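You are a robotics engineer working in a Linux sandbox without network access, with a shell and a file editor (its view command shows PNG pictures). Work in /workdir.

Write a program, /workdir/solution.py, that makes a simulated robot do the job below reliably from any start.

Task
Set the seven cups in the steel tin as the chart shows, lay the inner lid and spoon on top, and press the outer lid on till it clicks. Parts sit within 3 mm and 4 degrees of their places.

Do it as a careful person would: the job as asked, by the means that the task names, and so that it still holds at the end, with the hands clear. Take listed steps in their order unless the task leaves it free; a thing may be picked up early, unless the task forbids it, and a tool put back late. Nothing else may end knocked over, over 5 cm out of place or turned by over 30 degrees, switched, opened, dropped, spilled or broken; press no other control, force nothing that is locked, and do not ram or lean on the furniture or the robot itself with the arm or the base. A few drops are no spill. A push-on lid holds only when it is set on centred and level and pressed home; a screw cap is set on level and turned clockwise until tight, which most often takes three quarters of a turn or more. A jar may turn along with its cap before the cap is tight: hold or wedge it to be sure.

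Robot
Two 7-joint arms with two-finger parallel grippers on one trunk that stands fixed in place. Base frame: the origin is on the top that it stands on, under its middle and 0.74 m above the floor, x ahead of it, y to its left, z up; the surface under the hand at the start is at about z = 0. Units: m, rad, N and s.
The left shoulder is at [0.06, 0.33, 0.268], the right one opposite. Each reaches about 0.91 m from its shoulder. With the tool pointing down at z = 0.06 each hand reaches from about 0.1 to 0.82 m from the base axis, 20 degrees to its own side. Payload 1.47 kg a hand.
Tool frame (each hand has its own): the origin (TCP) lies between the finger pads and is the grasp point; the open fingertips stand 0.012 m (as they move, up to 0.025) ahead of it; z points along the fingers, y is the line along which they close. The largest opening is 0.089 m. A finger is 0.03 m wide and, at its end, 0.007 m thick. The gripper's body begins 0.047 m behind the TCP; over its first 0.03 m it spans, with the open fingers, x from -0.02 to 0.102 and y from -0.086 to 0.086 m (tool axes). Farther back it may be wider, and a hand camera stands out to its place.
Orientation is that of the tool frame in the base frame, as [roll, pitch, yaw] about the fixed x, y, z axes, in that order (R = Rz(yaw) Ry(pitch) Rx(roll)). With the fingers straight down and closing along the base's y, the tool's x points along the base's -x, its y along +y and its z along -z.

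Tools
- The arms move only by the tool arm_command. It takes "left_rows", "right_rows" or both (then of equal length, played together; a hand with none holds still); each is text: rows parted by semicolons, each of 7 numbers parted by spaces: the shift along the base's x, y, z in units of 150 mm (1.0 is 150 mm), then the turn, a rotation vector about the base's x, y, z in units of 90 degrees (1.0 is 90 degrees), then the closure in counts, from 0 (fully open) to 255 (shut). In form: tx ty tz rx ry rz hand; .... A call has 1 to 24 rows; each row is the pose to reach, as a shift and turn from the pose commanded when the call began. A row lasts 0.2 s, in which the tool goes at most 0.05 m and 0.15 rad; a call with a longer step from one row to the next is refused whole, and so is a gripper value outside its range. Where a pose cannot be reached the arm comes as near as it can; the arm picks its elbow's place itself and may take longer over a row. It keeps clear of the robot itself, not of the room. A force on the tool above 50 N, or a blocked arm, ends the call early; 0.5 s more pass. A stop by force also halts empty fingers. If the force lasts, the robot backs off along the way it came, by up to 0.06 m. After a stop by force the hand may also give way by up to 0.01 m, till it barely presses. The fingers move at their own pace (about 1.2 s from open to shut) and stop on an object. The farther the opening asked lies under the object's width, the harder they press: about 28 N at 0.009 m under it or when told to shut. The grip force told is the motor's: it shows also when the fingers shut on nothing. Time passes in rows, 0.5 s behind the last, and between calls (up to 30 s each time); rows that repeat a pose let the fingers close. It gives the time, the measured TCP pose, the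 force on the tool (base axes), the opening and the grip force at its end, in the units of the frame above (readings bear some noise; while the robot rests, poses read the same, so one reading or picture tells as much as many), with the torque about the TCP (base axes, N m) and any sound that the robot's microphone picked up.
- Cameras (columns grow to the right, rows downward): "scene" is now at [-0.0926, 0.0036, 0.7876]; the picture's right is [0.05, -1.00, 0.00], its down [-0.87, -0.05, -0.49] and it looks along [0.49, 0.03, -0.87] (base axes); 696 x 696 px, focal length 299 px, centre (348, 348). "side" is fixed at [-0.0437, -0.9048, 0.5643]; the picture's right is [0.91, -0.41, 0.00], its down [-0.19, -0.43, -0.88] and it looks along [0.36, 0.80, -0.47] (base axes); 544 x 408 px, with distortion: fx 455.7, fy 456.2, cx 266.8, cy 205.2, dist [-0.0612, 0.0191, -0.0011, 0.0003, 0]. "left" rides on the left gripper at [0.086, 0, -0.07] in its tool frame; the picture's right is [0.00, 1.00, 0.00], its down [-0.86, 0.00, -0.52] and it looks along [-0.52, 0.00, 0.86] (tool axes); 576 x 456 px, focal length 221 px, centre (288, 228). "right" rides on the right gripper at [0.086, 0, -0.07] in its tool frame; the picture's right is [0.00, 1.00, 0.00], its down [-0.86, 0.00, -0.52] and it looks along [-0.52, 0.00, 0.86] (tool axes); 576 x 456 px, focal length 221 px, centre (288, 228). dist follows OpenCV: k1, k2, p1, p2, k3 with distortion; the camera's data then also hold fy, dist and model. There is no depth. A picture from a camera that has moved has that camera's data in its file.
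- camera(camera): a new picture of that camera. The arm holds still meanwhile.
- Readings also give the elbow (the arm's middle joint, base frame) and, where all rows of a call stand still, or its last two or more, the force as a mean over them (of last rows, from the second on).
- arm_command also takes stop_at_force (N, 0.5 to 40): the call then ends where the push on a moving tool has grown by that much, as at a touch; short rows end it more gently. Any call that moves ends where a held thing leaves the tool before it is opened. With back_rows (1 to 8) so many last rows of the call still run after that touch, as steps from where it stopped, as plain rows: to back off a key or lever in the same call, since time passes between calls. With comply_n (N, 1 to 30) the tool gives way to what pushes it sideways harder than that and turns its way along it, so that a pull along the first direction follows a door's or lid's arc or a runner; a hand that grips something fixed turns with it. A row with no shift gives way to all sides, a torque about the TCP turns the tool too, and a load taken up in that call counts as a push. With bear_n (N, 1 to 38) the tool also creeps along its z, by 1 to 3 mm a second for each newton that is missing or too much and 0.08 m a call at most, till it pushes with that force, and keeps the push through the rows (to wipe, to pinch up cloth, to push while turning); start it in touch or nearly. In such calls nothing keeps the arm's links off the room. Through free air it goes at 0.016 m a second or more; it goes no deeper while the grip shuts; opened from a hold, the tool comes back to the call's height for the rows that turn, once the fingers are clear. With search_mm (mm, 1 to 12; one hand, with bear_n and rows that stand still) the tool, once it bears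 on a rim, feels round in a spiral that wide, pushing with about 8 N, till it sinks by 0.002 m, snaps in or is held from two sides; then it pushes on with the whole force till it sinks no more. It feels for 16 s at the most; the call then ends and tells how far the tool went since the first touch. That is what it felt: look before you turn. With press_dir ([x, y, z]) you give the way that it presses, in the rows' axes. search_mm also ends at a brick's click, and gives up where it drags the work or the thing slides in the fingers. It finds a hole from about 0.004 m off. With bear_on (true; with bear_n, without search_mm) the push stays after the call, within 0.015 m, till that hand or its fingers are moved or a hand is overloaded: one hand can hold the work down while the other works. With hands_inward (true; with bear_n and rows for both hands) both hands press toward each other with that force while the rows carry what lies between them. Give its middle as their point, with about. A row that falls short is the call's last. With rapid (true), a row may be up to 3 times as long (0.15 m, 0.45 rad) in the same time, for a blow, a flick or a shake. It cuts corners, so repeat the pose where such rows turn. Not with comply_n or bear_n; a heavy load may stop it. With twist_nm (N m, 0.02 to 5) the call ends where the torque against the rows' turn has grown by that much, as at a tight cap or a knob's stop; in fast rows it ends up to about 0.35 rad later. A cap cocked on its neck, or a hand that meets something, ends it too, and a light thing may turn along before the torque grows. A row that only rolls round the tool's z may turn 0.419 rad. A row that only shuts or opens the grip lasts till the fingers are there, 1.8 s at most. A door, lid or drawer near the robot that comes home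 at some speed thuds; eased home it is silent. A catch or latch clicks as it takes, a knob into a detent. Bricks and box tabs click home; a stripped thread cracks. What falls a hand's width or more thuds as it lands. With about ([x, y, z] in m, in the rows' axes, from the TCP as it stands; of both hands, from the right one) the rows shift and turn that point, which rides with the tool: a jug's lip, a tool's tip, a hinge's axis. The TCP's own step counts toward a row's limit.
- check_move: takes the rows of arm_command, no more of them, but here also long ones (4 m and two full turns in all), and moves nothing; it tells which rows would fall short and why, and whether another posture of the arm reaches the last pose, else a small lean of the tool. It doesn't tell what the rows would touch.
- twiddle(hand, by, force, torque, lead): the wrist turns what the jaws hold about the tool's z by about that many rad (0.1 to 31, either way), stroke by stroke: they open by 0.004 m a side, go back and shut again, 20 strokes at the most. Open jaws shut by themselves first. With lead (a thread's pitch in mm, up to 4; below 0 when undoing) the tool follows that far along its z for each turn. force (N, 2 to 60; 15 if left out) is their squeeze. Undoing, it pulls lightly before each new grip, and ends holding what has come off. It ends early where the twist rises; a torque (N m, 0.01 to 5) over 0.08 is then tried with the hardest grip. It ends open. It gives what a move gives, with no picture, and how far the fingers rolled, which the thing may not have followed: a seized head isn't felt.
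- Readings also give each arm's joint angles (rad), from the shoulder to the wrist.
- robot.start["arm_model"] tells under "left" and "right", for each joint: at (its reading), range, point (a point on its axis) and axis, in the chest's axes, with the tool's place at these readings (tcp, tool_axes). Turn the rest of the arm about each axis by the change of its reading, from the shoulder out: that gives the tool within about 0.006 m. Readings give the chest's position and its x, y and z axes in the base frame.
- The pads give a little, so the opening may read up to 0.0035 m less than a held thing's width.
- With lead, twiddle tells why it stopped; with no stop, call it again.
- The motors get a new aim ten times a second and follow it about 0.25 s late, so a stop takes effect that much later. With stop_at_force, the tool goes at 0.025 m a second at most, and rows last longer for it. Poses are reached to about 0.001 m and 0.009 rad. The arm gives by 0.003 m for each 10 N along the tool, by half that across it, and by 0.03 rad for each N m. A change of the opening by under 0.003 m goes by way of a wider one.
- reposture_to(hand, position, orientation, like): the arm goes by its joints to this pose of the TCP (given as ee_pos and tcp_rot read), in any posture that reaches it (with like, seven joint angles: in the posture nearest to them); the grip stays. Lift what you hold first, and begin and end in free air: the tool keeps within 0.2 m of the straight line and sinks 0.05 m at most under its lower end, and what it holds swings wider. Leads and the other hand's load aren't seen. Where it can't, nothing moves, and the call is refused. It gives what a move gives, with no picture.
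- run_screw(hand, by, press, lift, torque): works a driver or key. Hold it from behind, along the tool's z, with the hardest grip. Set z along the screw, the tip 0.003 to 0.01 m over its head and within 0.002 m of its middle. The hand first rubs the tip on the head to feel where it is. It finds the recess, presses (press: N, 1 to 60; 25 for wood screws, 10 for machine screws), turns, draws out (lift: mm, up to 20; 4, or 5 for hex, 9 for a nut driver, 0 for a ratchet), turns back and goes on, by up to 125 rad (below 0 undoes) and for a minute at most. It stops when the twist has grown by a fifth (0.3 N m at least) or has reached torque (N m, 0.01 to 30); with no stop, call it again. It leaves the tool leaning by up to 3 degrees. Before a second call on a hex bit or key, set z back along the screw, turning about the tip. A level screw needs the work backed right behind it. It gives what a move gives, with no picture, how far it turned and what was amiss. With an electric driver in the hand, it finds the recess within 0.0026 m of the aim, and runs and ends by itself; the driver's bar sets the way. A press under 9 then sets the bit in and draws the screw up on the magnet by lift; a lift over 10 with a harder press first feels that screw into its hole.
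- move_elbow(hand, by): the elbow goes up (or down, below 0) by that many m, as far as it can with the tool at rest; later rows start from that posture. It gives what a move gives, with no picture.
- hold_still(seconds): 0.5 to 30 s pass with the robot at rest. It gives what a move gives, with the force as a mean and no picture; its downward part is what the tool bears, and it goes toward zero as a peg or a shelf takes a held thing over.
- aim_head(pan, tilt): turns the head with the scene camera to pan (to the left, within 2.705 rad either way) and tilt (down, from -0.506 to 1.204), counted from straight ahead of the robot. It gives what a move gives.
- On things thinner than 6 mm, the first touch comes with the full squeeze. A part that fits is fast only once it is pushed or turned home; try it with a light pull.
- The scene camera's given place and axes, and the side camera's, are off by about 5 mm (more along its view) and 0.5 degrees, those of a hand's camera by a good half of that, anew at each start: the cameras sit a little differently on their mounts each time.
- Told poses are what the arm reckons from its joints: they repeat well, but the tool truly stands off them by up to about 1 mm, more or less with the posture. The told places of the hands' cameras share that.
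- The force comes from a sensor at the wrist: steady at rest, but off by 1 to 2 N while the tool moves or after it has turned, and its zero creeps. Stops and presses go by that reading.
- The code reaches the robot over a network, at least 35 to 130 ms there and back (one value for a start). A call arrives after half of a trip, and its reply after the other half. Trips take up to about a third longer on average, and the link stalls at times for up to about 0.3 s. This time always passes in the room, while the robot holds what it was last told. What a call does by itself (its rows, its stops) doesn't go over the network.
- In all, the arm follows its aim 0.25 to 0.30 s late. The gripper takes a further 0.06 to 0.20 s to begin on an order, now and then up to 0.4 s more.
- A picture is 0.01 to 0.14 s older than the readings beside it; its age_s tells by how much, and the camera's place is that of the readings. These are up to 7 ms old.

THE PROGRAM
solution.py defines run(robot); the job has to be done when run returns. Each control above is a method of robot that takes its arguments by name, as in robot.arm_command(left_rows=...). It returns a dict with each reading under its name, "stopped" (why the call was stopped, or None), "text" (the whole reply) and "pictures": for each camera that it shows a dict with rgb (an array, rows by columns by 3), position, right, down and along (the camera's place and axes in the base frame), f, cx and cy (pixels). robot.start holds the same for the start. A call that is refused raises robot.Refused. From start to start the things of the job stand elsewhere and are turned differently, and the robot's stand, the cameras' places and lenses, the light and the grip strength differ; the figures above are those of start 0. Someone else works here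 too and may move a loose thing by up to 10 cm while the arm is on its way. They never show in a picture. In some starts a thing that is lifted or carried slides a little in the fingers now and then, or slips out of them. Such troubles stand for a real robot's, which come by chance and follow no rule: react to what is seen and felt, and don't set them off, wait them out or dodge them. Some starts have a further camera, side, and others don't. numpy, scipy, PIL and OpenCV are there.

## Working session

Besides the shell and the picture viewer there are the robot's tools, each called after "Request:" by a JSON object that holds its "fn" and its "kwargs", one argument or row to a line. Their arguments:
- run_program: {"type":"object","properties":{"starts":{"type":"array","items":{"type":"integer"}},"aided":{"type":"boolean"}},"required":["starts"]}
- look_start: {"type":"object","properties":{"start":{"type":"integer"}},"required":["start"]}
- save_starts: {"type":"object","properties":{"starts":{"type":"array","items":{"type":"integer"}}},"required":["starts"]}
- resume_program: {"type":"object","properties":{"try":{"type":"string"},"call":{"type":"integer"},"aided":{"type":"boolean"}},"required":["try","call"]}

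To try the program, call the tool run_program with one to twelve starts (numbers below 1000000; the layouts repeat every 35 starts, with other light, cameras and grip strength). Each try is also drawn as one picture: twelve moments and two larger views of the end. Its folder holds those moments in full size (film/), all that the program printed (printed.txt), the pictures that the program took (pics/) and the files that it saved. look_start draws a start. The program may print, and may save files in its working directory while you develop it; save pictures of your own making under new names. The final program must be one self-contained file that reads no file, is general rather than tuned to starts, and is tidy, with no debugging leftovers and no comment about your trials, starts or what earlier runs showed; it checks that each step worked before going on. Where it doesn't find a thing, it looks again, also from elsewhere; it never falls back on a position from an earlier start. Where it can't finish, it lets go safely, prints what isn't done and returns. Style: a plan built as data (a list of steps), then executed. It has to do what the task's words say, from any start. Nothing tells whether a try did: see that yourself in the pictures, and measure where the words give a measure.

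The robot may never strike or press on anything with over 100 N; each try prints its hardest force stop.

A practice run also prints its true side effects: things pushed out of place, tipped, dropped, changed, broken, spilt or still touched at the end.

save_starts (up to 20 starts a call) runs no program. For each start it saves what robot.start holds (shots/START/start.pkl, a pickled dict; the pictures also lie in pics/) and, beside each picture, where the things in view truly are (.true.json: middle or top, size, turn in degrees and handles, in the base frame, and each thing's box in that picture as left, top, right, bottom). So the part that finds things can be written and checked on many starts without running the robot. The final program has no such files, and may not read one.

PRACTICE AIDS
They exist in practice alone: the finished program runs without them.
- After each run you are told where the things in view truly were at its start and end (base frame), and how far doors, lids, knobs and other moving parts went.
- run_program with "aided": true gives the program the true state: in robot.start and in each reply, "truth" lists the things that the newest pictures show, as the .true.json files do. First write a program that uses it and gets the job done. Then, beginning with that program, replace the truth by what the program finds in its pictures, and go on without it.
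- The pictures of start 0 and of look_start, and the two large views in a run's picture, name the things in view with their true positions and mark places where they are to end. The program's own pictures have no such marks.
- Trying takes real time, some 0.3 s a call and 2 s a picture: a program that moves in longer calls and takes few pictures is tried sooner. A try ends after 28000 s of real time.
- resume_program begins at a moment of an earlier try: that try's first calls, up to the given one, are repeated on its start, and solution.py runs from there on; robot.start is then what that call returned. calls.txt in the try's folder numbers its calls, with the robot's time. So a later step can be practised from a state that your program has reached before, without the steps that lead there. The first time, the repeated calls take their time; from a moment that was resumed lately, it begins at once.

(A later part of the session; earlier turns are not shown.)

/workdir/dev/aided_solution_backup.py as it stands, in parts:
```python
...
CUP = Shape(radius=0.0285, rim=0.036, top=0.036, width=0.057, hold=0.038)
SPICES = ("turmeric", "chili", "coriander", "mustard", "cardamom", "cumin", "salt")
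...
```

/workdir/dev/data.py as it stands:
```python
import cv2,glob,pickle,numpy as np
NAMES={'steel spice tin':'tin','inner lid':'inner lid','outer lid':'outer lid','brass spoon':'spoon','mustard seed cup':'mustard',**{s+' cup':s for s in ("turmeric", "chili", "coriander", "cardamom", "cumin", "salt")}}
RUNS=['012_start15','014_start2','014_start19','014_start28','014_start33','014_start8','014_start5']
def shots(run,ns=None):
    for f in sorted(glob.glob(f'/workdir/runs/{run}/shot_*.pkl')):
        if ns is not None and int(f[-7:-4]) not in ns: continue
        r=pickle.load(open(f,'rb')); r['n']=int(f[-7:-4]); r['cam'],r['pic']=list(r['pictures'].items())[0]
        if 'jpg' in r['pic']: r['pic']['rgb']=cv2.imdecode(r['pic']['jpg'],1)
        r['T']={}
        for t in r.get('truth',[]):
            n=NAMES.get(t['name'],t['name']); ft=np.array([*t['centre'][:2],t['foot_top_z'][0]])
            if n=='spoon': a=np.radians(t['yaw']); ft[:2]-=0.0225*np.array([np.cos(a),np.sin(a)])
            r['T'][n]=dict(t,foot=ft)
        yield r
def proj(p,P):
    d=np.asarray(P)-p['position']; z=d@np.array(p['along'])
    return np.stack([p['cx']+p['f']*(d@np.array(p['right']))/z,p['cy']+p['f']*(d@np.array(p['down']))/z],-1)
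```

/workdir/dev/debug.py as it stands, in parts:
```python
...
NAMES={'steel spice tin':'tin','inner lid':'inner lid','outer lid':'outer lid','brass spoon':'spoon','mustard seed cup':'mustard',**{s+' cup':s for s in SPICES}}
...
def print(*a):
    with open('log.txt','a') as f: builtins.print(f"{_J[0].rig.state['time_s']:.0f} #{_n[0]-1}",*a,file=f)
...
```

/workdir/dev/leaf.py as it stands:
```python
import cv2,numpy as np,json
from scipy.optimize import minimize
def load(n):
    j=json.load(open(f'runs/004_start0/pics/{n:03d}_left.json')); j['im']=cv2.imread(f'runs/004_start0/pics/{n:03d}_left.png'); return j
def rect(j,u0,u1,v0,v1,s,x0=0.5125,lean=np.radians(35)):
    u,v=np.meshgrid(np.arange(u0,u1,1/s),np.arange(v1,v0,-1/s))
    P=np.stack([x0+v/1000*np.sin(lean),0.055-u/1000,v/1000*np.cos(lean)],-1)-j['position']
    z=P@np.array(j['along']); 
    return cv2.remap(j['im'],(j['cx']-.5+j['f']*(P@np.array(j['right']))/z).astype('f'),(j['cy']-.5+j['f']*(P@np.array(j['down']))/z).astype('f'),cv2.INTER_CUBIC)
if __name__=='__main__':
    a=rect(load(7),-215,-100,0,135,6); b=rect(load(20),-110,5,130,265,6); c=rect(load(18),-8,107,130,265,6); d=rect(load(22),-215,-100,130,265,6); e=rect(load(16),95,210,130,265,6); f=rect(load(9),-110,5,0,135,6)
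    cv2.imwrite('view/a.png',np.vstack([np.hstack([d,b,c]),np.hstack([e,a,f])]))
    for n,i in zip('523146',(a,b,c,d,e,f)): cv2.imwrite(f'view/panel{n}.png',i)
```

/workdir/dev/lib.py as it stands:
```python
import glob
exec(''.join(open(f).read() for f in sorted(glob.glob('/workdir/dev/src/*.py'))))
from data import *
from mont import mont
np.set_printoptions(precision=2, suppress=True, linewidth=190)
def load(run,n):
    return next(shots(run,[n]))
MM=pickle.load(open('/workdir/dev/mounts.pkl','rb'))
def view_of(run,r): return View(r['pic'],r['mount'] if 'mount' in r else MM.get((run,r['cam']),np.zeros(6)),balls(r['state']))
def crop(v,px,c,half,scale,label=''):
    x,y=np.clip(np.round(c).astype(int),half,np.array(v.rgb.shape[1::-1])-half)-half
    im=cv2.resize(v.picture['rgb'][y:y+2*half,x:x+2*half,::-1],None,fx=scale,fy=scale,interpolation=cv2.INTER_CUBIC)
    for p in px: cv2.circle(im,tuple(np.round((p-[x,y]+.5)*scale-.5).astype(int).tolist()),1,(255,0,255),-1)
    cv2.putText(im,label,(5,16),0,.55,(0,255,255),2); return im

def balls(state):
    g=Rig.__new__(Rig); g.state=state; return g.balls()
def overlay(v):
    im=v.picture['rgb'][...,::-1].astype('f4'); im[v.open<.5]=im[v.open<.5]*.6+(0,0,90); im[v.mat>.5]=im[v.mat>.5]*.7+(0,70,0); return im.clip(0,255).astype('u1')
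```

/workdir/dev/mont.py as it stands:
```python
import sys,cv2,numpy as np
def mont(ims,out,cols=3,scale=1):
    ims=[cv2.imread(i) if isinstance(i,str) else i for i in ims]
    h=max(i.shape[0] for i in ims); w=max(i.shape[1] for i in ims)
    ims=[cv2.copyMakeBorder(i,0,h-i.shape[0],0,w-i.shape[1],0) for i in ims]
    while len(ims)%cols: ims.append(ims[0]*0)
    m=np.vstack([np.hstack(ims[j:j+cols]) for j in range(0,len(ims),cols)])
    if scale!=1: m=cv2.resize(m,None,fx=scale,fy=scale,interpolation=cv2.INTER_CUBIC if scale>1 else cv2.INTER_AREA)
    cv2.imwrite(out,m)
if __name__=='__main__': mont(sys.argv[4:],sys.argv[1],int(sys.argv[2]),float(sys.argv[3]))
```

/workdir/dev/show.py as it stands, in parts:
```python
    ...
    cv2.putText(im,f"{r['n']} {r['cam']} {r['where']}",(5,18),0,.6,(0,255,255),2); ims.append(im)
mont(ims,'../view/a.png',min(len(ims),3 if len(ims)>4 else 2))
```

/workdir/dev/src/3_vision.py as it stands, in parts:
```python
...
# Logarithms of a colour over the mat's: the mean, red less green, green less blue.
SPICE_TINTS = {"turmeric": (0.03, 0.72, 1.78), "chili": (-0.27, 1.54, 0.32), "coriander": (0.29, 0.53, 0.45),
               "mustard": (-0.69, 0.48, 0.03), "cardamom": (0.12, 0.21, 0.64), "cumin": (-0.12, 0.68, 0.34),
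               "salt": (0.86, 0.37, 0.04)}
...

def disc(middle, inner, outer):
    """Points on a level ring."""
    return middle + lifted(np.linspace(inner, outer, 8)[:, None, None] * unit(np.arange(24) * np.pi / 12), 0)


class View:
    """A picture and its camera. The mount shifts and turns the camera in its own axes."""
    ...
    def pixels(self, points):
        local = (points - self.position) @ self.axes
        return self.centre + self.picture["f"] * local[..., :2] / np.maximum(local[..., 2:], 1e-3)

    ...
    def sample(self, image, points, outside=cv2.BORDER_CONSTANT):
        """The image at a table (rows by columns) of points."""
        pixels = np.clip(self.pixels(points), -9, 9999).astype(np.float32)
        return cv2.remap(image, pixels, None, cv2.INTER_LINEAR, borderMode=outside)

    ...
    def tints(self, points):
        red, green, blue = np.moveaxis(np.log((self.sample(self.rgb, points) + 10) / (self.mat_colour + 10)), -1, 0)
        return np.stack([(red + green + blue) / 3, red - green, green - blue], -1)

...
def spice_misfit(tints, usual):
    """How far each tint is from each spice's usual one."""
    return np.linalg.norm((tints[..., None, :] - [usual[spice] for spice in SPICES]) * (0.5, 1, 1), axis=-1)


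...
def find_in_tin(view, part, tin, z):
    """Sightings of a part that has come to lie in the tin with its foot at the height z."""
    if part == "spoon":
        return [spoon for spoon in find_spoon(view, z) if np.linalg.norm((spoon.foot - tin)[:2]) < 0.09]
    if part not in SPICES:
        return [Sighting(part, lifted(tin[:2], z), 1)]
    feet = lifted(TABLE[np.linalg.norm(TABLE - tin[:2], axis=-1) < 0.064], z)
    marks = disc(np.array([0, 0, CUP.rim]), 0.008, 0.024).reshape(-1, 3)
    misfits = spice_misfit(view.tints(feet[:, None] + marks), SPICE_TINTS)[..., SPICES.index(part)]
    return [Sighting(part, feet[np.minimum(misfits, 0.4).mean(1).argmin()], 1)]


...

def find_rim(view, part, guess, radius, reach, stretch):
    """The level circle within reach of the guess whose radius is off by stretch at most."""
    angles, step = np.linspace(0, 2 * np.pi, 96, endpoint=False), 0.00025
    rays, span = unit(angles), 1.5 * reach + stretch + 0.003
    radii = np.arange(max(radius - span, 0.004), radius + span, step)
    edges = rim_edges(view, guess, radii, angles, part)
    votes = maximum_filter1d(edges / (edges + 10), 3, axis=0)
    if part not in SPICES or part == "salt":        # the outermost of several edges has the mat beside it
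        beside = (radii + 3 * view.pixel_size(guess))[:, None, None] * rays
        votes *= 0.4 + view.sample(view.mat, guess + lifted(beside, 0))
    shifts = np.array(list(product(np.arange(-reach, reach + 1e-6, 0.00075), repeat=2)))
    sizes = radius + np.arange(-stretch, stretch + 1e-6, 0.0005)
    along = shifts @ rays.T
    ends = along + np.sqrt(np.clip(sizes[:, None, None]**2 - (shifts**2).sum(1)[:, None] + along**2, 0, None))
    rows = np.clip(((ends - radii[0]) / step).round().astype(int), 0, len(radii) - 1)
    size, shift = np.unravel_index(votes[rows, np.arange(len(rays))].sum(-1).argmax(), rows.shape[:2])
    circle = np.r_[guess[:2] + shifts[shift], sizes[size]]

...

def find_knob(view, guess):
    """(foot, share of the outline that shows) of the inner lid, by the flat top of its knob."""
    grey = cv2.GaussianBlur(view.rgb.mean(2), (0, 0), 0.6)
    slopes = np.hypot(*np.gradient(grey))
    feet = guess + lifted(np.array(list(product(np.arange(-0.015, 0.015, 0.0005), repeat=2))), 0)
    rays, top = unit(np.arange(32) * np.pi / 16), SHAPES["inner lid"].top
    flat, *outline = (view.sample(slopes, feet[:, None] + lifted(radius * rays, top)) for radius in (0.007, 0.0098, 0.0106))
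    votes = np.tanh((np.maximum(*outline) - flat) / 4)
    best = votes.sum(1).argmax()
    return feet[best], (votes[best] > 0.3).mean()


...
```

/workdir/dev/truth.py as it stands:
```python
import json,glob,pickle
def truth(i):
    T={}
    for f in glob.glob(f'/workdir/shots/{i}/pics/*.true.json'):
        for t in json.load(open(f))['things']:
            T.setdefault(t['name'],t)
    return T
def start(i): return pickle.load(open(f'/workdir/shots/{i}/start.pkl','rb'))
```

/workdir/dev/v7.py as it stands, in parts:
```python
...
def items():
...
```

```bash
cd /workdir/dev; cat > c1.py <<'EOF'
from lib import *
import truth as TR, os
def foot(t):
    return np.array([*t['centre'][:2],t['foot_top_z'][0]])
D=[]
def add(v,T,tag):
    for n in SPICES:
        if n in T:
            m=T[n]+[0,0,CUP.rim]
            P=disc(m,0.003,0.015)
            if v.sample(v.open,disc(m,0,.035)).min()<.99 or v.sample(v.mat,P).mean()>.3: continue
            D.append((tag,n,np.median(v.sample(v.rgb,P),axis=(0,1)),v.mat_colour,np.linalg.norm(m-v.position),T[n][2]))
for s in [*range(35),*range(100,140)]:
    st=TR.start(s); T={NAMES.get(k,k):foot(t) for k,t in TR.truth(s).items()}
    for c in('scene','left','right'): add(View(st['pictures'][c],np.zeros(6),balls(st)),T,(s,c))
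for run in RUNS+[os.path.basename(p) for p in sorted(glob.glob('/workdir/runs/01[6-9]*'))]:
    for r in shots(run,range(0,100,2)):
        T={k:t['foot'] for k,t in r['T'].items() if not(r['load'] and r['load'][0]==k)}
        if 'inner lid' in r['packed'] or r['load']: continue
        add(view_of(run,r),T,(run,r['n']))
pickle.dump(D,open('tints.pkl','wb')); print(len(D))
EOF
./py c1.py; cat > c2.py <<'EOF'
from lib import *
D=pickle.load(open('tints.pkl','rb'))
N=np.array([SPICES.index(d[1]) for d in D]); C=np.array([d[2] for d in D]); M=np.array([d[3] for d in D]); Z=np.array([d[5] for d in D])
L=np.log((C+10)/(M+10)); t=np.c_[L.mean(1),L[:,0]-L[:,1],L[:,1]-L[:,2]]
im=np.full((900,1500,3),255,'u1'); cols=[(0,200,255),(0,0,255),(100,180,200),(0,0,0),(0,200,0),(30,70,130),(200,120,120)]
for k,x,z in zip(N,t,Z):
    cv2.circle(im,(int(x[2]*280+80),int(860-x[1]*400)),2,cols[k],-1 if z<.002 else 1)
    cv2.circle(im,(int(x[0]*250+1150),int(860-x[1]*400)),2,cols[k],-1 if z<.002 else 1)
cv2.imwrite('../view/a.png',im)
mis=spice_misfit(t,SPICE_TINTS)
for k,n in enumerate(SPICES):
    q=N==k; print(n,q.sum(),np.percentile(t[q],[2,50,98],axis=0).T.tolist() and np.percentile(t[q],[2,50,98],axis=0).T.ravel(),'wrong',(mis[q].argmin(1)!=k).sum(),'far',(mis[q,k]>.33).sum())
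EOF
./py c2.py
```

```text
1617
turmeric 250 [-0.3  -0.04  0.62  0.33  0.69  0.75  0.02  1.77  1.99] wrong 13 far 29
chili 206 [-0.63 -0.36  0.36  0.36  1.54  1.59  0.04  0.32  0.36] wrong 12 far 13
coriander 207 [0.   0.23 0.47 0.34 0.53 0.56 0.02 0.44 0.47] wrong 10 far 9
mustard 245 [-1.08 -0.77  0.94  0.3   0.48  0.51 -0.01  0.03  0.05] wrong 9 far 10
cardamom 230 [-0.29  0.04  0.38  0.16  0.21  0.33  0.04  0.63  0.66] wrong 8 far 8
cumin 275 [-0.5  -0.22 -0.06  0.61  0.67  0.69  0.28  0.34  0.36] wrong 4 far 4
salt 204 [0.45 0.78 0.91 0.31 0.37 0.41 0.   0.04 0.05] wrong 0 far 1
```

View /workdir/view/a.png

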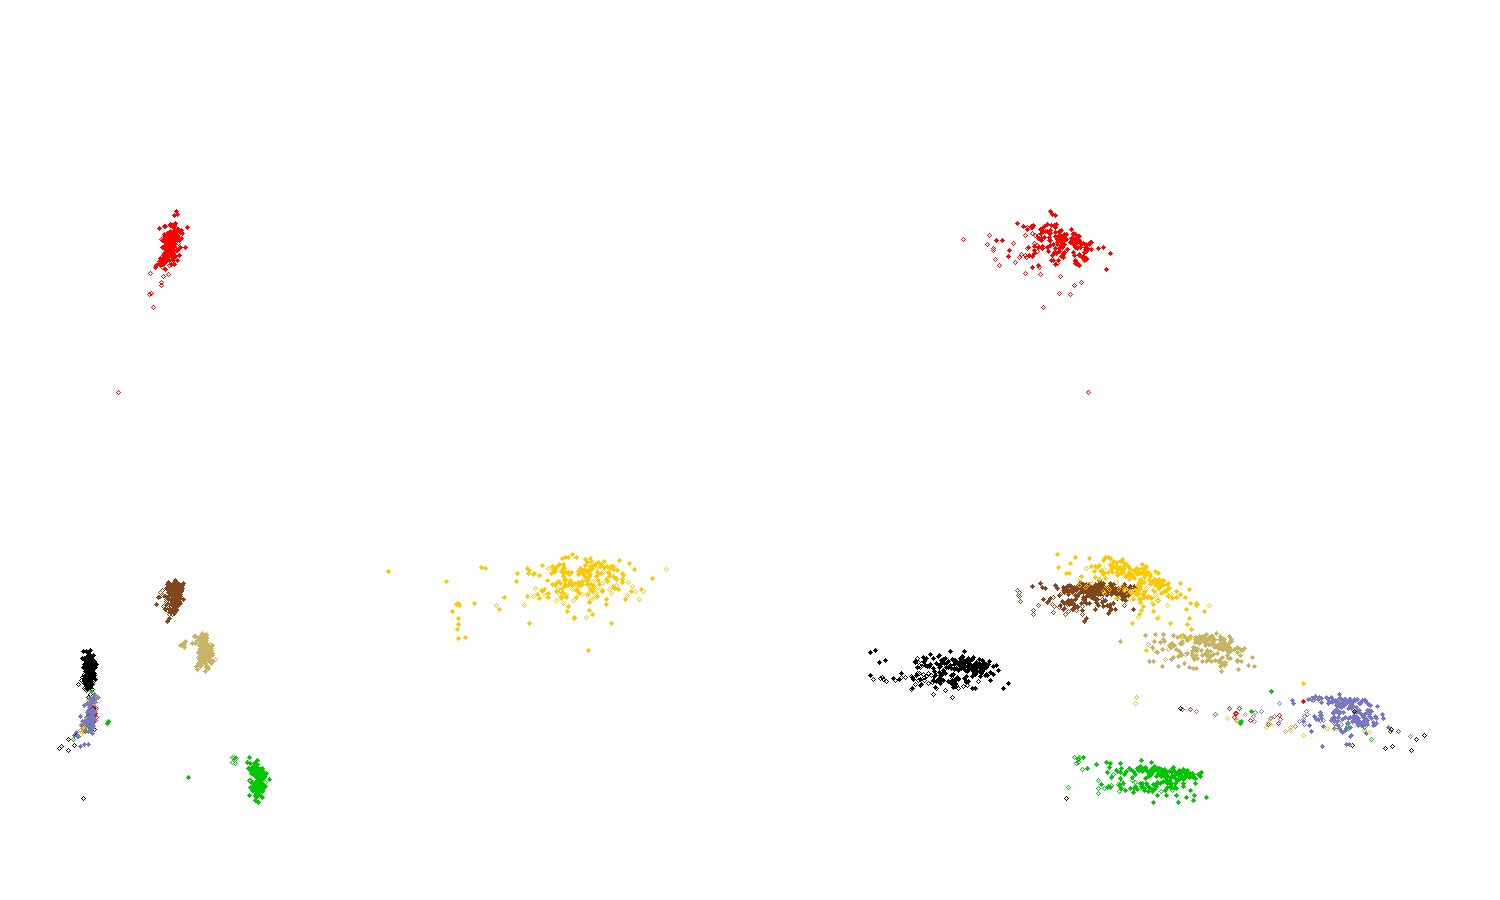

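```bash
cd /workdir/dev; python3 - <<'EOF'
p='src/3_vision.py'; s=open(p).read()
a=s.index('SPICE_TINTS = {'); b=s.index('def disc(')
s=s[:a]+'''SPICE_TINTS = {"turmeric": (-0.04, 0.69, 1.1), "chili": (-0.36, 1.3, 0.32), "coriander": (0.23, 0.53, 0.44),
               "mustard": (-0.77, 0.48, 0.03), "cardamom": (0.04, 0.21, 0.63), "cumin": (-0.22, 0.67, 0.34),
               "salt": (0.78, 0.37, 0.04)}
CHART_TINTS = {"turmeric": (0.13, 0.70, 1.1), "chili": (-0.18, 1.3, 0.18), "coriander": (0.49, 0.53, 0.42),
               "mustard": (-0.51, 0.53, 0.04), "cardamom": (0.23, 0.22, 0.68), "cumin": (-0.05, 0.70, 0.39),
               "salt": (0.82, 0.39, 0.03)}


'''+s[b:]
s=s.replace("return np.stack([(red + green + blue) / 3, red - green, green - blue], -1)","return np.stack([(red + green + blue) / 3, np.minimum(red - green, 1.3), np.minimum(green - blue, 1.1)], -1)")
open(p,'w').write(s)
EOF
cat > v14.py <<'EOF'
from lib import *
import os
ims=[]
for run in RUNS+[os.path.basename(p) for p in sorted(glob.glob('/workdir/runs/01[6-9]*'))]:
    for r in shots(run,range(35,75)):
        T=r['T']
        if r['cam']!='scene' and 'salt' in T and .003<T['salt']['foot'][2]<.006 and not r['load']:
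            v=view_of(run,r); f=T['salt']['foot']
            if np.linalg.norm((v.position-f)[:2])>.12: continue
            rim=find_rim(v,'salt',f+[0.001,0.001,CUP.rim],CUP.edge,.009,.001)
            ims.append(crop(v,rim.pixels,v.pixels(f+[0,0,CUP.rim]),48,3,f"{run[9:]} {r['n']} {rim.share:.2f} {np.linalg.norm((rim.middle-f)[:2])*1000:.1f}")); break
mont(ims,'../view/a.png',4); print(len(ims))
EOF
./py v14.py
```

```text
11
```

View /workdir/view/a.png

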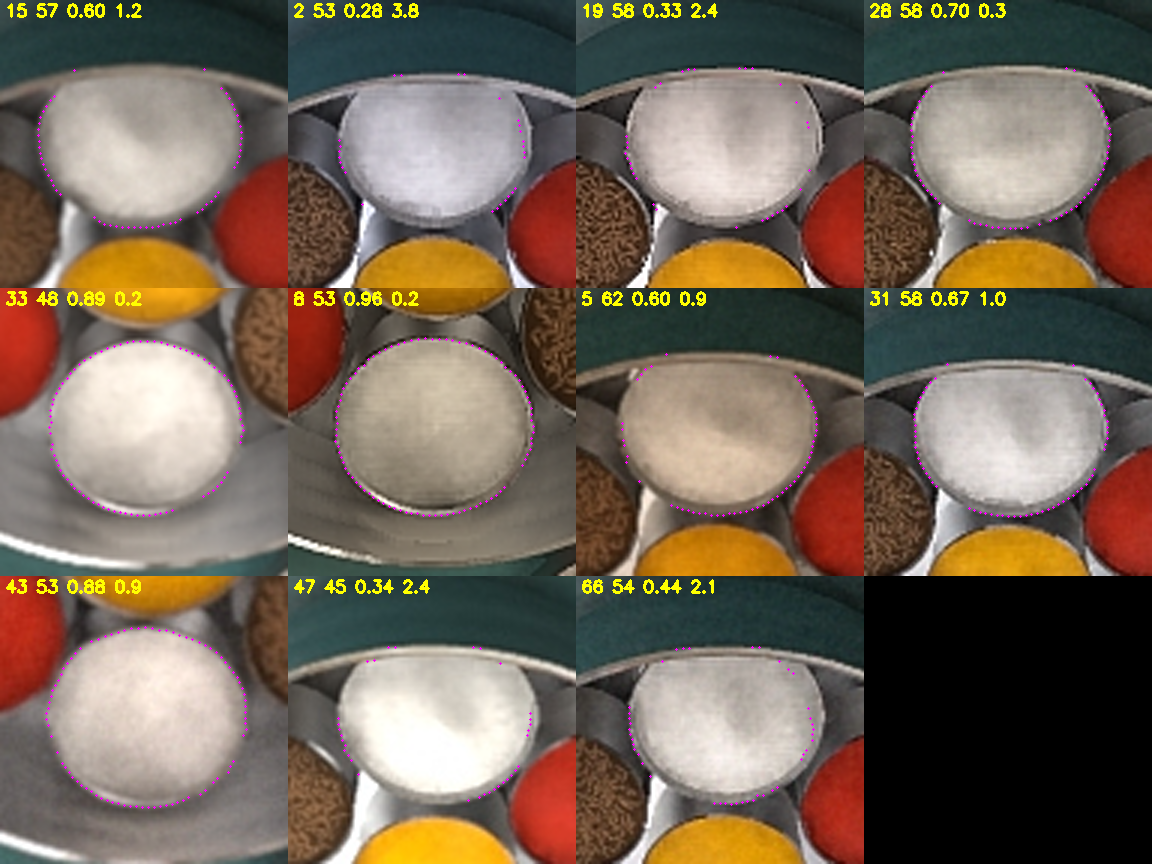

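```bash
cd /workdir/dev; cat > v15.py <<'EOF'
from lib import *
import os, inspect
src=open('src/3_vision.py').read(); f=src[src.index('def find_rim('):src.index('def find_knob(')]
exec(f.replace('def find_rim(','def rim_b(').replace('if part not in SPICES or part == "salt":','if part not in SPICES:'))
rng=np.random.default_rng(0); R={}
for run in RUNS+[os.path.basename(p) for p in sorted(glob.glob('/workdir/runs/01[6-9]*'))]:
    for r in shots(run,range(35,75)):
        T=r['T']
        if r['cam']=='scene' or 'salt' not in T: continue
        v=view_of(run,r); f=T['salt']['foot']; held=r['load'] and r['load'][0]=='salt'
        if np.linalg.norm((v.position-f)[:2])>.13 or (r['load'] and not held): continue
        kind='held0' if held and f[2]<.002 else 'held' if held else 'tin' if f[2]>.002 else 'table'
        for k in range(3):
          g=f+[*rng.uniform(-.004,.004,2),CUP.rim]
          for name,fn in(('mat',find_rim),('none',rim_b)):
            rim=fn(v,'salt',g,CUP.edge,.009,.0028 if kind=='held' else .001)
            R.setdefault((kind,name),[]).append((np.linalg.norm((rim.middle-f)[:2])*1000,rim.share))
for k in sorted(R): a=np.array(R[k]); print(k,len(a),np.percentile(a[:,0],[50,90,100]),np.percentile(a[:,1],[0,10,50]))
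EOF
./py v15.py
```

```text
('held', 'mat') 90 [1.19 2.4  2.56] [0.88 0.99 1.08]
('held', 'none') 90 [1.2  2.4  2.56] [0.88 0.97 1.08]
('held0', 'mat') 36 [1.23 2.27 2.78] [0.92 0.92 1.01]
('held0', 'none') 36 [1.23 2.27 2.78] [0.92 0.93 1.01]
('table', 'mat') 102 [ 0.81  1.12 13.52] [0.   0.68 0.84]
('table', 'none') 102 [ 0.81  1.84 13.52] [0.   0.68 0.84]
('tin', 'mat') 99 [ 1.24 10.87 15.25] [0.   0.21 0.86]
('tin', 'none') 99 [ 1.1   9.79 15.34] [0.   0.21 0.86]
```

```bash
cd /workdir/dev; cat > v15.py <<'EOF'
from lib import *
import os, inspect
src=open('src/3_vision.py').read(); f=src[src.index('def find_rim('):src.index('def find_knob(')]
exec(f.replace('def find_rim(','def rim_b(').replace('if part not in SPICES or part == "salt":','if part not in SPICES:'))
exec(f.replace('def find_rim(','def rim_c(').replace('votes *= 0.4 + view','votes *= 1 - view'))
rng=np.random.default_rng(0); R={}
for run in RUNS+[os.path.basename(p) for p in sorted(glob.glob('/workdir/runs/01[6-9]*'))]:
    for r in shots(run,range(35,75)):
        T=r['T']
        if r['cam']=='scene' or 'salt' not in T or r['load'] or T['salt']['foot'][2]<.002: continue
        v=view_of(run,r); f=T['salt']['foot']
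        if np.linalg.norm((v.position-f)[:2])>.1: continue
        t=find_rim(v,'tin',T['tin']['foot']+[0,0,.0623],.0915,.009,.001).middle-T['tin']['foot']
        o=''
        for name,fn in(('mat',find_rim),('none',rim_b),('anti',rim_c)):
          E=[]
          for k in range(4):
            g=f+[*rng.uniform(-.003,.003,2),CUP.rim]
            rim=fn(v,'salt',g,CUP.edge,.009,.001); E.append((np.linalg.norm((rim.middle-f-t)[:2])*1000,rim.share))
          E=np.array(E); o+=f' {name} {E[:,0].max():.1f} {E[:,1].min():.2f}'
        print(run,r['n'],r['where'],o)
EOF
./py v15.py
```

```text
012_start15 57 pack  mat 2.7 0.27 none 0.7 0.60 anti 2.7 0.43
012_start15 69 pack  mat 0.1 0.99 none 0.1 0.99 anti 0.1 0.99
014_start2 53 pack  mat 3.7 0.24 none 0.5 0.61 anti 0.5 0.61
014_start2 60 pack  mat 0.9 0.92 none 0.9 0.93 anti 0.9 0.92
014_start19 58 pack  mat 5.4 0.30 none 0.3 0.65 anti 0.3 0.65
014_start28 58 pack  mat 0.1 0.68 none 0.0 0.70 anti 0.0 0.70
014_start28 70 pack  mat 0.8 0.90 none 0.8 0.90 anti 0.8 0.90
014_start33 48 pack  mat 0.2 0.86 none 0.3 0.86 anti 0.2 0.86
014_start33 60 pack  mat 0.3 0.98 none 0.3 0.98 anti 0.3 0.98
014_start33 61 pick  mat 13.4 0.50 none 12.6 0.50 anti 13.6 0.42
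014_start33 62 pick  mat 26.1 0.19 none 15.4 0.23 anti 22.3 0.19
014_start33 72 pack  mat 0.2 1.00 none 0.3 1.00 anti 0.3 1.00
014_start8 53 pack  mat 0.5 0.96 none 0.5 0.96 anti 0.5 0.95
014_start8 65 pack  mat 0.3 0.92 none 0.3 0.92 anti 0.3 0.92
014_start5 62 pack  mat 1.3 0.60 none 1.3 0.61 anti 2.3 0.55
014_start5 69 pack  mat 0.7 0.94 none 0.7 0.94 anti 0.7 0.94
016_start31 58 carry  mat 2.6 0.48 none 0.9 0.66 anti 0.9 0.66
016_start31 68 carry  mat 0.4 1.00 none 0.4 1.00 anti 0.4 1.00
017_start43 53 carry  mat 0.6 0.84 none 0.6 0.85 anti 0.6 0.85
017_start43 62 carry  mat 0.7 0.95 none 0.7 0.95 anti 0.7 0.95
017_start47 45 carry  mat 2.2 0.43 none 1.9 0.51 anti 1.9 0.50
017_start47 46 recover  mat 3.0 0.34 none 2.1 0.59 anti 2.1 0.59
017_start47 48 look_in_tin  mat 3.0 0.45 none 1.1 0.66 anti 1.1 0.65
017_start47 57 carry  mat 0.1 0.98 none 0.1 0.98 anti 0.1 0.98
017_start47 63 carry  mat 0.4 0.91 none 0.4 0.91 anti 0.4 0.91
017_start66 54 carry  mat 3.3 0.25 none 0.2 0.64 anti 0.2 0.64
017_start66 64 carry  mat 0.7 0.92 none 0.7 0.92 anti 0.7 0.92
017_start66 73 carry  mat 0.7 0.91 none 0.7 0.91 anti 0.7 0.91
```

```bash
cd /workdir/dev; python3 - <<'EOF'
p='src/3_vision.py'; s=open(p).read()
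s=s.replace('''    if part not in SPICES or part == "salt":        # the outermost of several edges has the mat beside it
''','''    if part not in SPICES or part == "salt" and guess[2] <= CUP.rim:    # the outermost edge has the mat beside it
''')
open(p,'w').write(s)
EOF
for r in 017_start47 017_start66; do grep -A22 "move spoon" ../runs/$r/log.txt | tail -22 | cut -c1-140; done; ls ../view ../*.png ../*.md 2>/dev/null | head -40
```

```text
438 #71   measure spoon share 1.0 err [-0.3 -0.9  0. ]
443 #72   measure spoon share 1.0 err [-0.3 -0.   0. ]
448 #73   held spoon share 1.0 change [ 0.3  0.4 -0. ]  err (array([-0.3, -0.4,  0. ]), 0)
454 #74   held spoon share 1.0 change [-0.1 -0.3 -0.2]  err (array([-0.2, -0.5,  0.4]), 0)
454 #74   measure tin share 0.72 err [ 1.1 -0.3  0. ]
458 #75   held spoon share 1.0 change [ 0.4  0.2 -0.2]  err (array([-0.7, -0.2,  0.6]), 0)
458 #75   measure tin share 0.74 err [ 1.2 -0.1  0. ]
461 #75   touch at 0.7 stopped in row 3 (left hand): the force on the too
465 #76   measure tin share 0.88 err [ 0.8 -0.2  0. ]
465 #76   measure spoon share 1.0 err [ 0.4 -0.4  0. ]
465 #76 result spoon OK [ 1.1 -0.1] true [1.5 0.1]
473 #76 move outer lid right cost 1.9 lean 0.0 
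486 #77   measure tin share 0.99 err [ 1.8 -0.2  0. ]
489 #78   measure outer lid share 0.73 err [ 1.8 -0.7  0. ]
493 #79   measure outer lid share 0.69 err [ 1.9 -0.3  0. ]
498 #80   held outer lid share 0.75 change [-0.2  0.6  0. ]  err (array([ 1.7, -0.4,  0. ]), 0)
505 #81   held outer lid share 0.71 change [-1.3  0.   0.6]  err (array([ 0.2, -1.1, -0.5]), 0)
508 #82   held outer lid share 0.72 change [ 0.  -0.1 -0. ]  err (array([ 1. , -0.7,  0.2]), 0)
511 #82   touch at 3.6 stopped in row 5 (right hand): the force on the to
520 #83   measure outer lid share 0.69 err [ 1.1 -0.9 -0. ]
520 #83 result outer lid OK [0.3 1.3] true [0. 0.]
531 #83 real 353
611 #87   measure spoon share 1.0 err [-0.2 -0.9  0. ]
615 #88   measure spoon share 1.0 err [-0.2 -0.3  0. ]
620 #89   held spoon share 1.0 change [-0.   0.6 -0. ]  err (array([-0.2, -0.3,  0. ]), 0)
628 #90   held spoon share 0.98 change [-0.7  0.1  1.3]  err (array([-0.8,  0.1, -1.4]), 0)
628 #90   measure tin share 0.71 err [ 0.1 -0.1  0. ]
633 #91   held spoon share 1.0 change [-0.1  0.3 -0.5]  err (array([-1.1,  0.3, -0.4]), 0)
633 #91   measure tin share 0.56 err [-0.   0.1  0. ]
635 #91   touch at -1.0 stopped in row 4 (left hand): the force on the too
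640 #92   measure tin share 0.86 err [ 0.2 -0.3  0. ]
640 #92   measure spoon share 1.0 err [-0.  -0.4  0. ]
640 #92 result spoon OK [ 1.3 -1.2] true [ 1.5 -1. ]
640 #92 move outer lid left cost 0.9 lean 0.0 
643 #93   measure tin share 0.95 err [ 0.  -0.2  0. ]
646 #94   measure outer lid share 0.7 err [ 0.7 -0.7  0. ]
650 #95   measure outer lid share 0.73 err [ 0.6 -0.6  0. ]
656 #96   held outer lid share 0.77 change [-0.3  0.2 -0.1]  err (array([0.1, 0.1, 0. ]), 0)
662 #97   held outer lid share 0.78 change [ 0.2 -0.8  0. ]  err (array([1.1, 0.2, 2. ]), 1)
665 #98   held outer lid share 0.77 change [ 0.6 -0.3  0. ]  err (array([ 0.7, -0.5,  2.3]), 1)
668 #98   touch at 1.7 stopped in row 5 (left hand): the force on the too
675 #99   measure outer lid share 0.62 err [-0.3 -0.1 -0. ]
675 #99 result outer lid OK [-0.3  0.1] true [0. 0.]
686 #99 real 443
../view:
a.png
b.png
p2.png
p3.png
p5.png
panel1.png
panel2.png
panel3.png
panel4.png
panel5.png
panel6.png
panels.pkl
scenes0.png
scenes1.png
scenes2.png
```

View /workdir/view/p5.png

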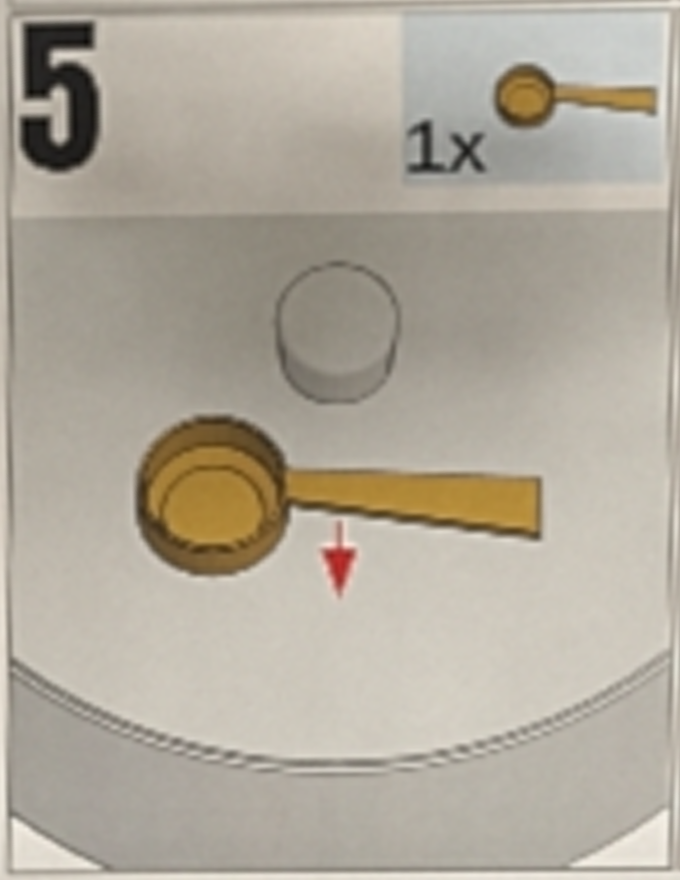

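```bash
cd /workdir/dev; ls; ls -t *.py | head -50 | xargs grep -l "panel" 
```

```text
5_job_old.txt
aided.py
aided_solution_backup.py
brief.py
c1.py
c2.py
col.py
data.py
debug.py
e1.py
e2.py
e3.py
e4.py
e5.py
kin0.py
last.sh
leaf.py
leaf2.py
leaf3.py
lib.py
mont.py
mounts.pkl
p31.py
plan_test.py
py
shots.py
show.py
src
tab.py
tints.pkl
truth.py
v1.py
v10.py
v11.py
v12.py
v13.py
v14.py
v15.py
v2.py
v3.py
v4.py
v5.py
v6.py
v7.pkl
v7.py
v8.py
v9.py
xlib.py
xlib2.py
leaf2.py
leaf.py
```

```bash
cd /workdir/dev; cat leaf3.py; cat leaf2.py | head -40; ls ../start0 ../start0/pics
```

```text
import sys; sys.path.insert(0,'dev')
from leaf import *
from scipy.ndimage import map_coordinates, gaussian_filter
def fitline(g,p,q,w=7,edge=False):
    p,q=np.array(p,float),np.array(q,float); d=(q-p)/np.linalg.norm(q-p); n=np.array([-d[1],d[0]]); pts=[]
    for t in np.linspace(.03,.97,60):
        c=p+(q-p)*t; o=np.arange(-w,w+.1,.25); v=map_coordinates(g,[c[1]+o*n[1],c[0]+o*n[0]],order=1); pts.append(c+o[v.argmin()]*n)
    vx,vy,x,y=cv2.fitLine(np.array(pts,'f'),cv2.DIST_L1,0,.01,.01).ravel(); return np.cross([x,y,1],[x+vx,y+vy,1])
out=[]
for name,n,box,c in (('5',7,(-215,-90,0,150),[(82,19),(708,21),(686,818),(104,818)]),('2',20,(-110,15,130,300),[(33,100),(703,96),(684,950),(58,951)]),('3',18,(-8,117,130,300),[(19,100),(693,97),(678,948),(47,952)])):
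    im=rect(load(n),*box,6); g=gaussian_filter(im.mean(2),1.5)
    if name!='5':
        cv2.imwrite(f'view/p{name}.png',im)
        prof=g[20:140,300:420].mean(1); y=20+prof.argmin(); 
    L=[fitline(g,c[i],c[(i+1)%4],w=4 if i else 4) for i in range(4)]
    C=np.array([np.cross(L[i-1],L[i]) for i in range(4)]); C=C[:,:2]/C[:,2:]; print(C)
    H=cv2.getPerspectiveTransform(C.astype('f'),np.float32([(10,10),(670,10),(670,868),(10,868)])); o=cv2.warpPerspective(im,H,(680,880),flags=cv2.INTER_CUBIC); out.append(o); cv2.imwrite(f'view/p{name}.png',o)
cv2.imwrite('view/a.png',np.hstack(out))

from scipy.signal import find_peaks
def prof(im,x=None,y=None,a=0,b=None,w=4):
    g=gaussian_filter(im.mean(2),1.2); v=g[:,x-w:x+w+1].mean(1) if x else g[y-w:y+w+1].mean(0)
    k=find_peaks(-v,prominence=4)[0]; return [int(i) for i in k]
print('p5 x340',prof(out[0],x=340)); print('p2 x340',prof(out[1],x=340)); print('p3 x340',prof(out[2],x=340))
import sys; sys.path.insert(0,'dev')
from leaf import *
from scipy.ndimage import map_coordinates, gaussian_filter
def fitline(g,p,q,w=5):
    p,q=np.array(p,float),np.array(q,float); d=(q-p)/np.linalg.norm(q-p); n=np.array([-d[1],d[0]]); pts=[]
    for t in np.linspace(.03,.97,60):
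        c=p+(q-p)*t; o=np.arange(-w,w+.1,.25); v=map_coordinates(g,[c[1]+o*n[1],c[0]+o*n[0]],order=1); pts.append(c+o[v.argmin()]*n)
    vx,vy,x,y=cv2.fitLine(np.array(pts,'f'),cv2.DIST_L1,0,.01,.01).ravel(); return np.cross([x,y,1],[x+vx,y+vy,1])
ims={}
for name,n,box in (('5',7,(-215,-100,0,150)),('2',20,(-110,5,130,280)),('3',18,(-8,112,130,280)),('1',22,(-215,-95,130,280)),('4',16,(90,215,130,280))):
    ims[name]=rect(load(n),*box,6)
cv2.imwrite('view/a.png',np.hstack([ims[k] for k in '523']))
import pickle; pickle.dump(ims,open('view/panels.pkl','wb'))
../start0:
pics

../start0/pics:
000_left.json
000_left.png
000_right.json
000_right.png
000_scene.json
000_scene.png
000_side.json
000_side.png
```

View /workdir/view/panel6.png

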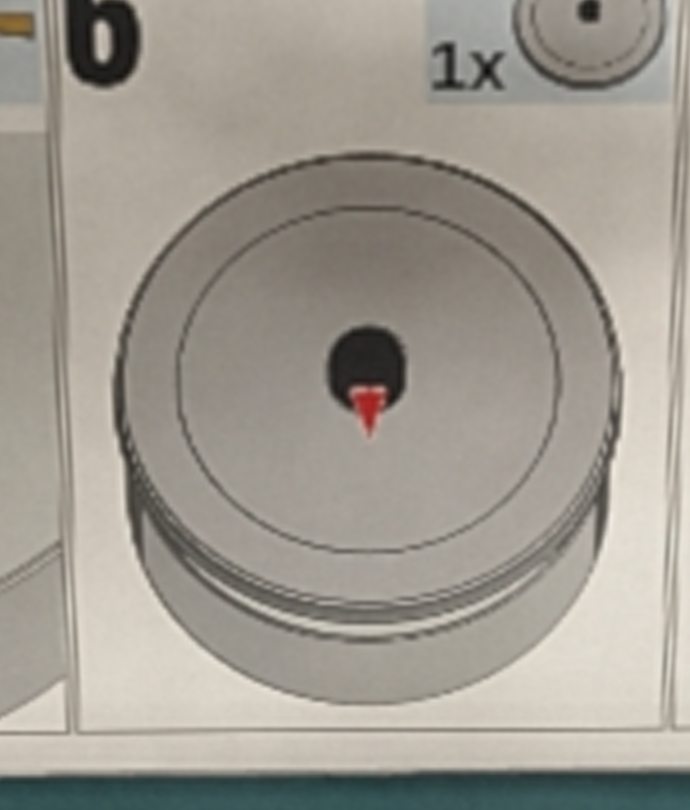

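```bash
cd /workdir; python3 -c "
import cv2,numpy as np
o=[cv2.imread(f'view/p{n}.png') for n in '523']
cv2.imwrite('view/a.png',np.hstack(o))
for im in o:
    b,g,r=np.moveaxis(im.astype(int),-1,0); red=((r>1.8*g)&(r>1.8*b)&(r>120)).astype('u1')
    n,l,st,c=cv2.connectedComponentsWithStats(red); print([tuple(s) for s in st[1:].tolist() if s[4]>30])
"
```

```text
[(326, 548, 27, 39, 646)]
[(325, 521, 30, 70, 984)]
[(623, 21, 24, 23, 418), (318, 349, 43, 50, 1271), (484, 436, 32, 45, 893), (165, 439, 28, 43, 727), (160, 606, 37, 43, 973), (483, 606, 37, 43, 963), (323, 687, 32, 46, 924)]
```

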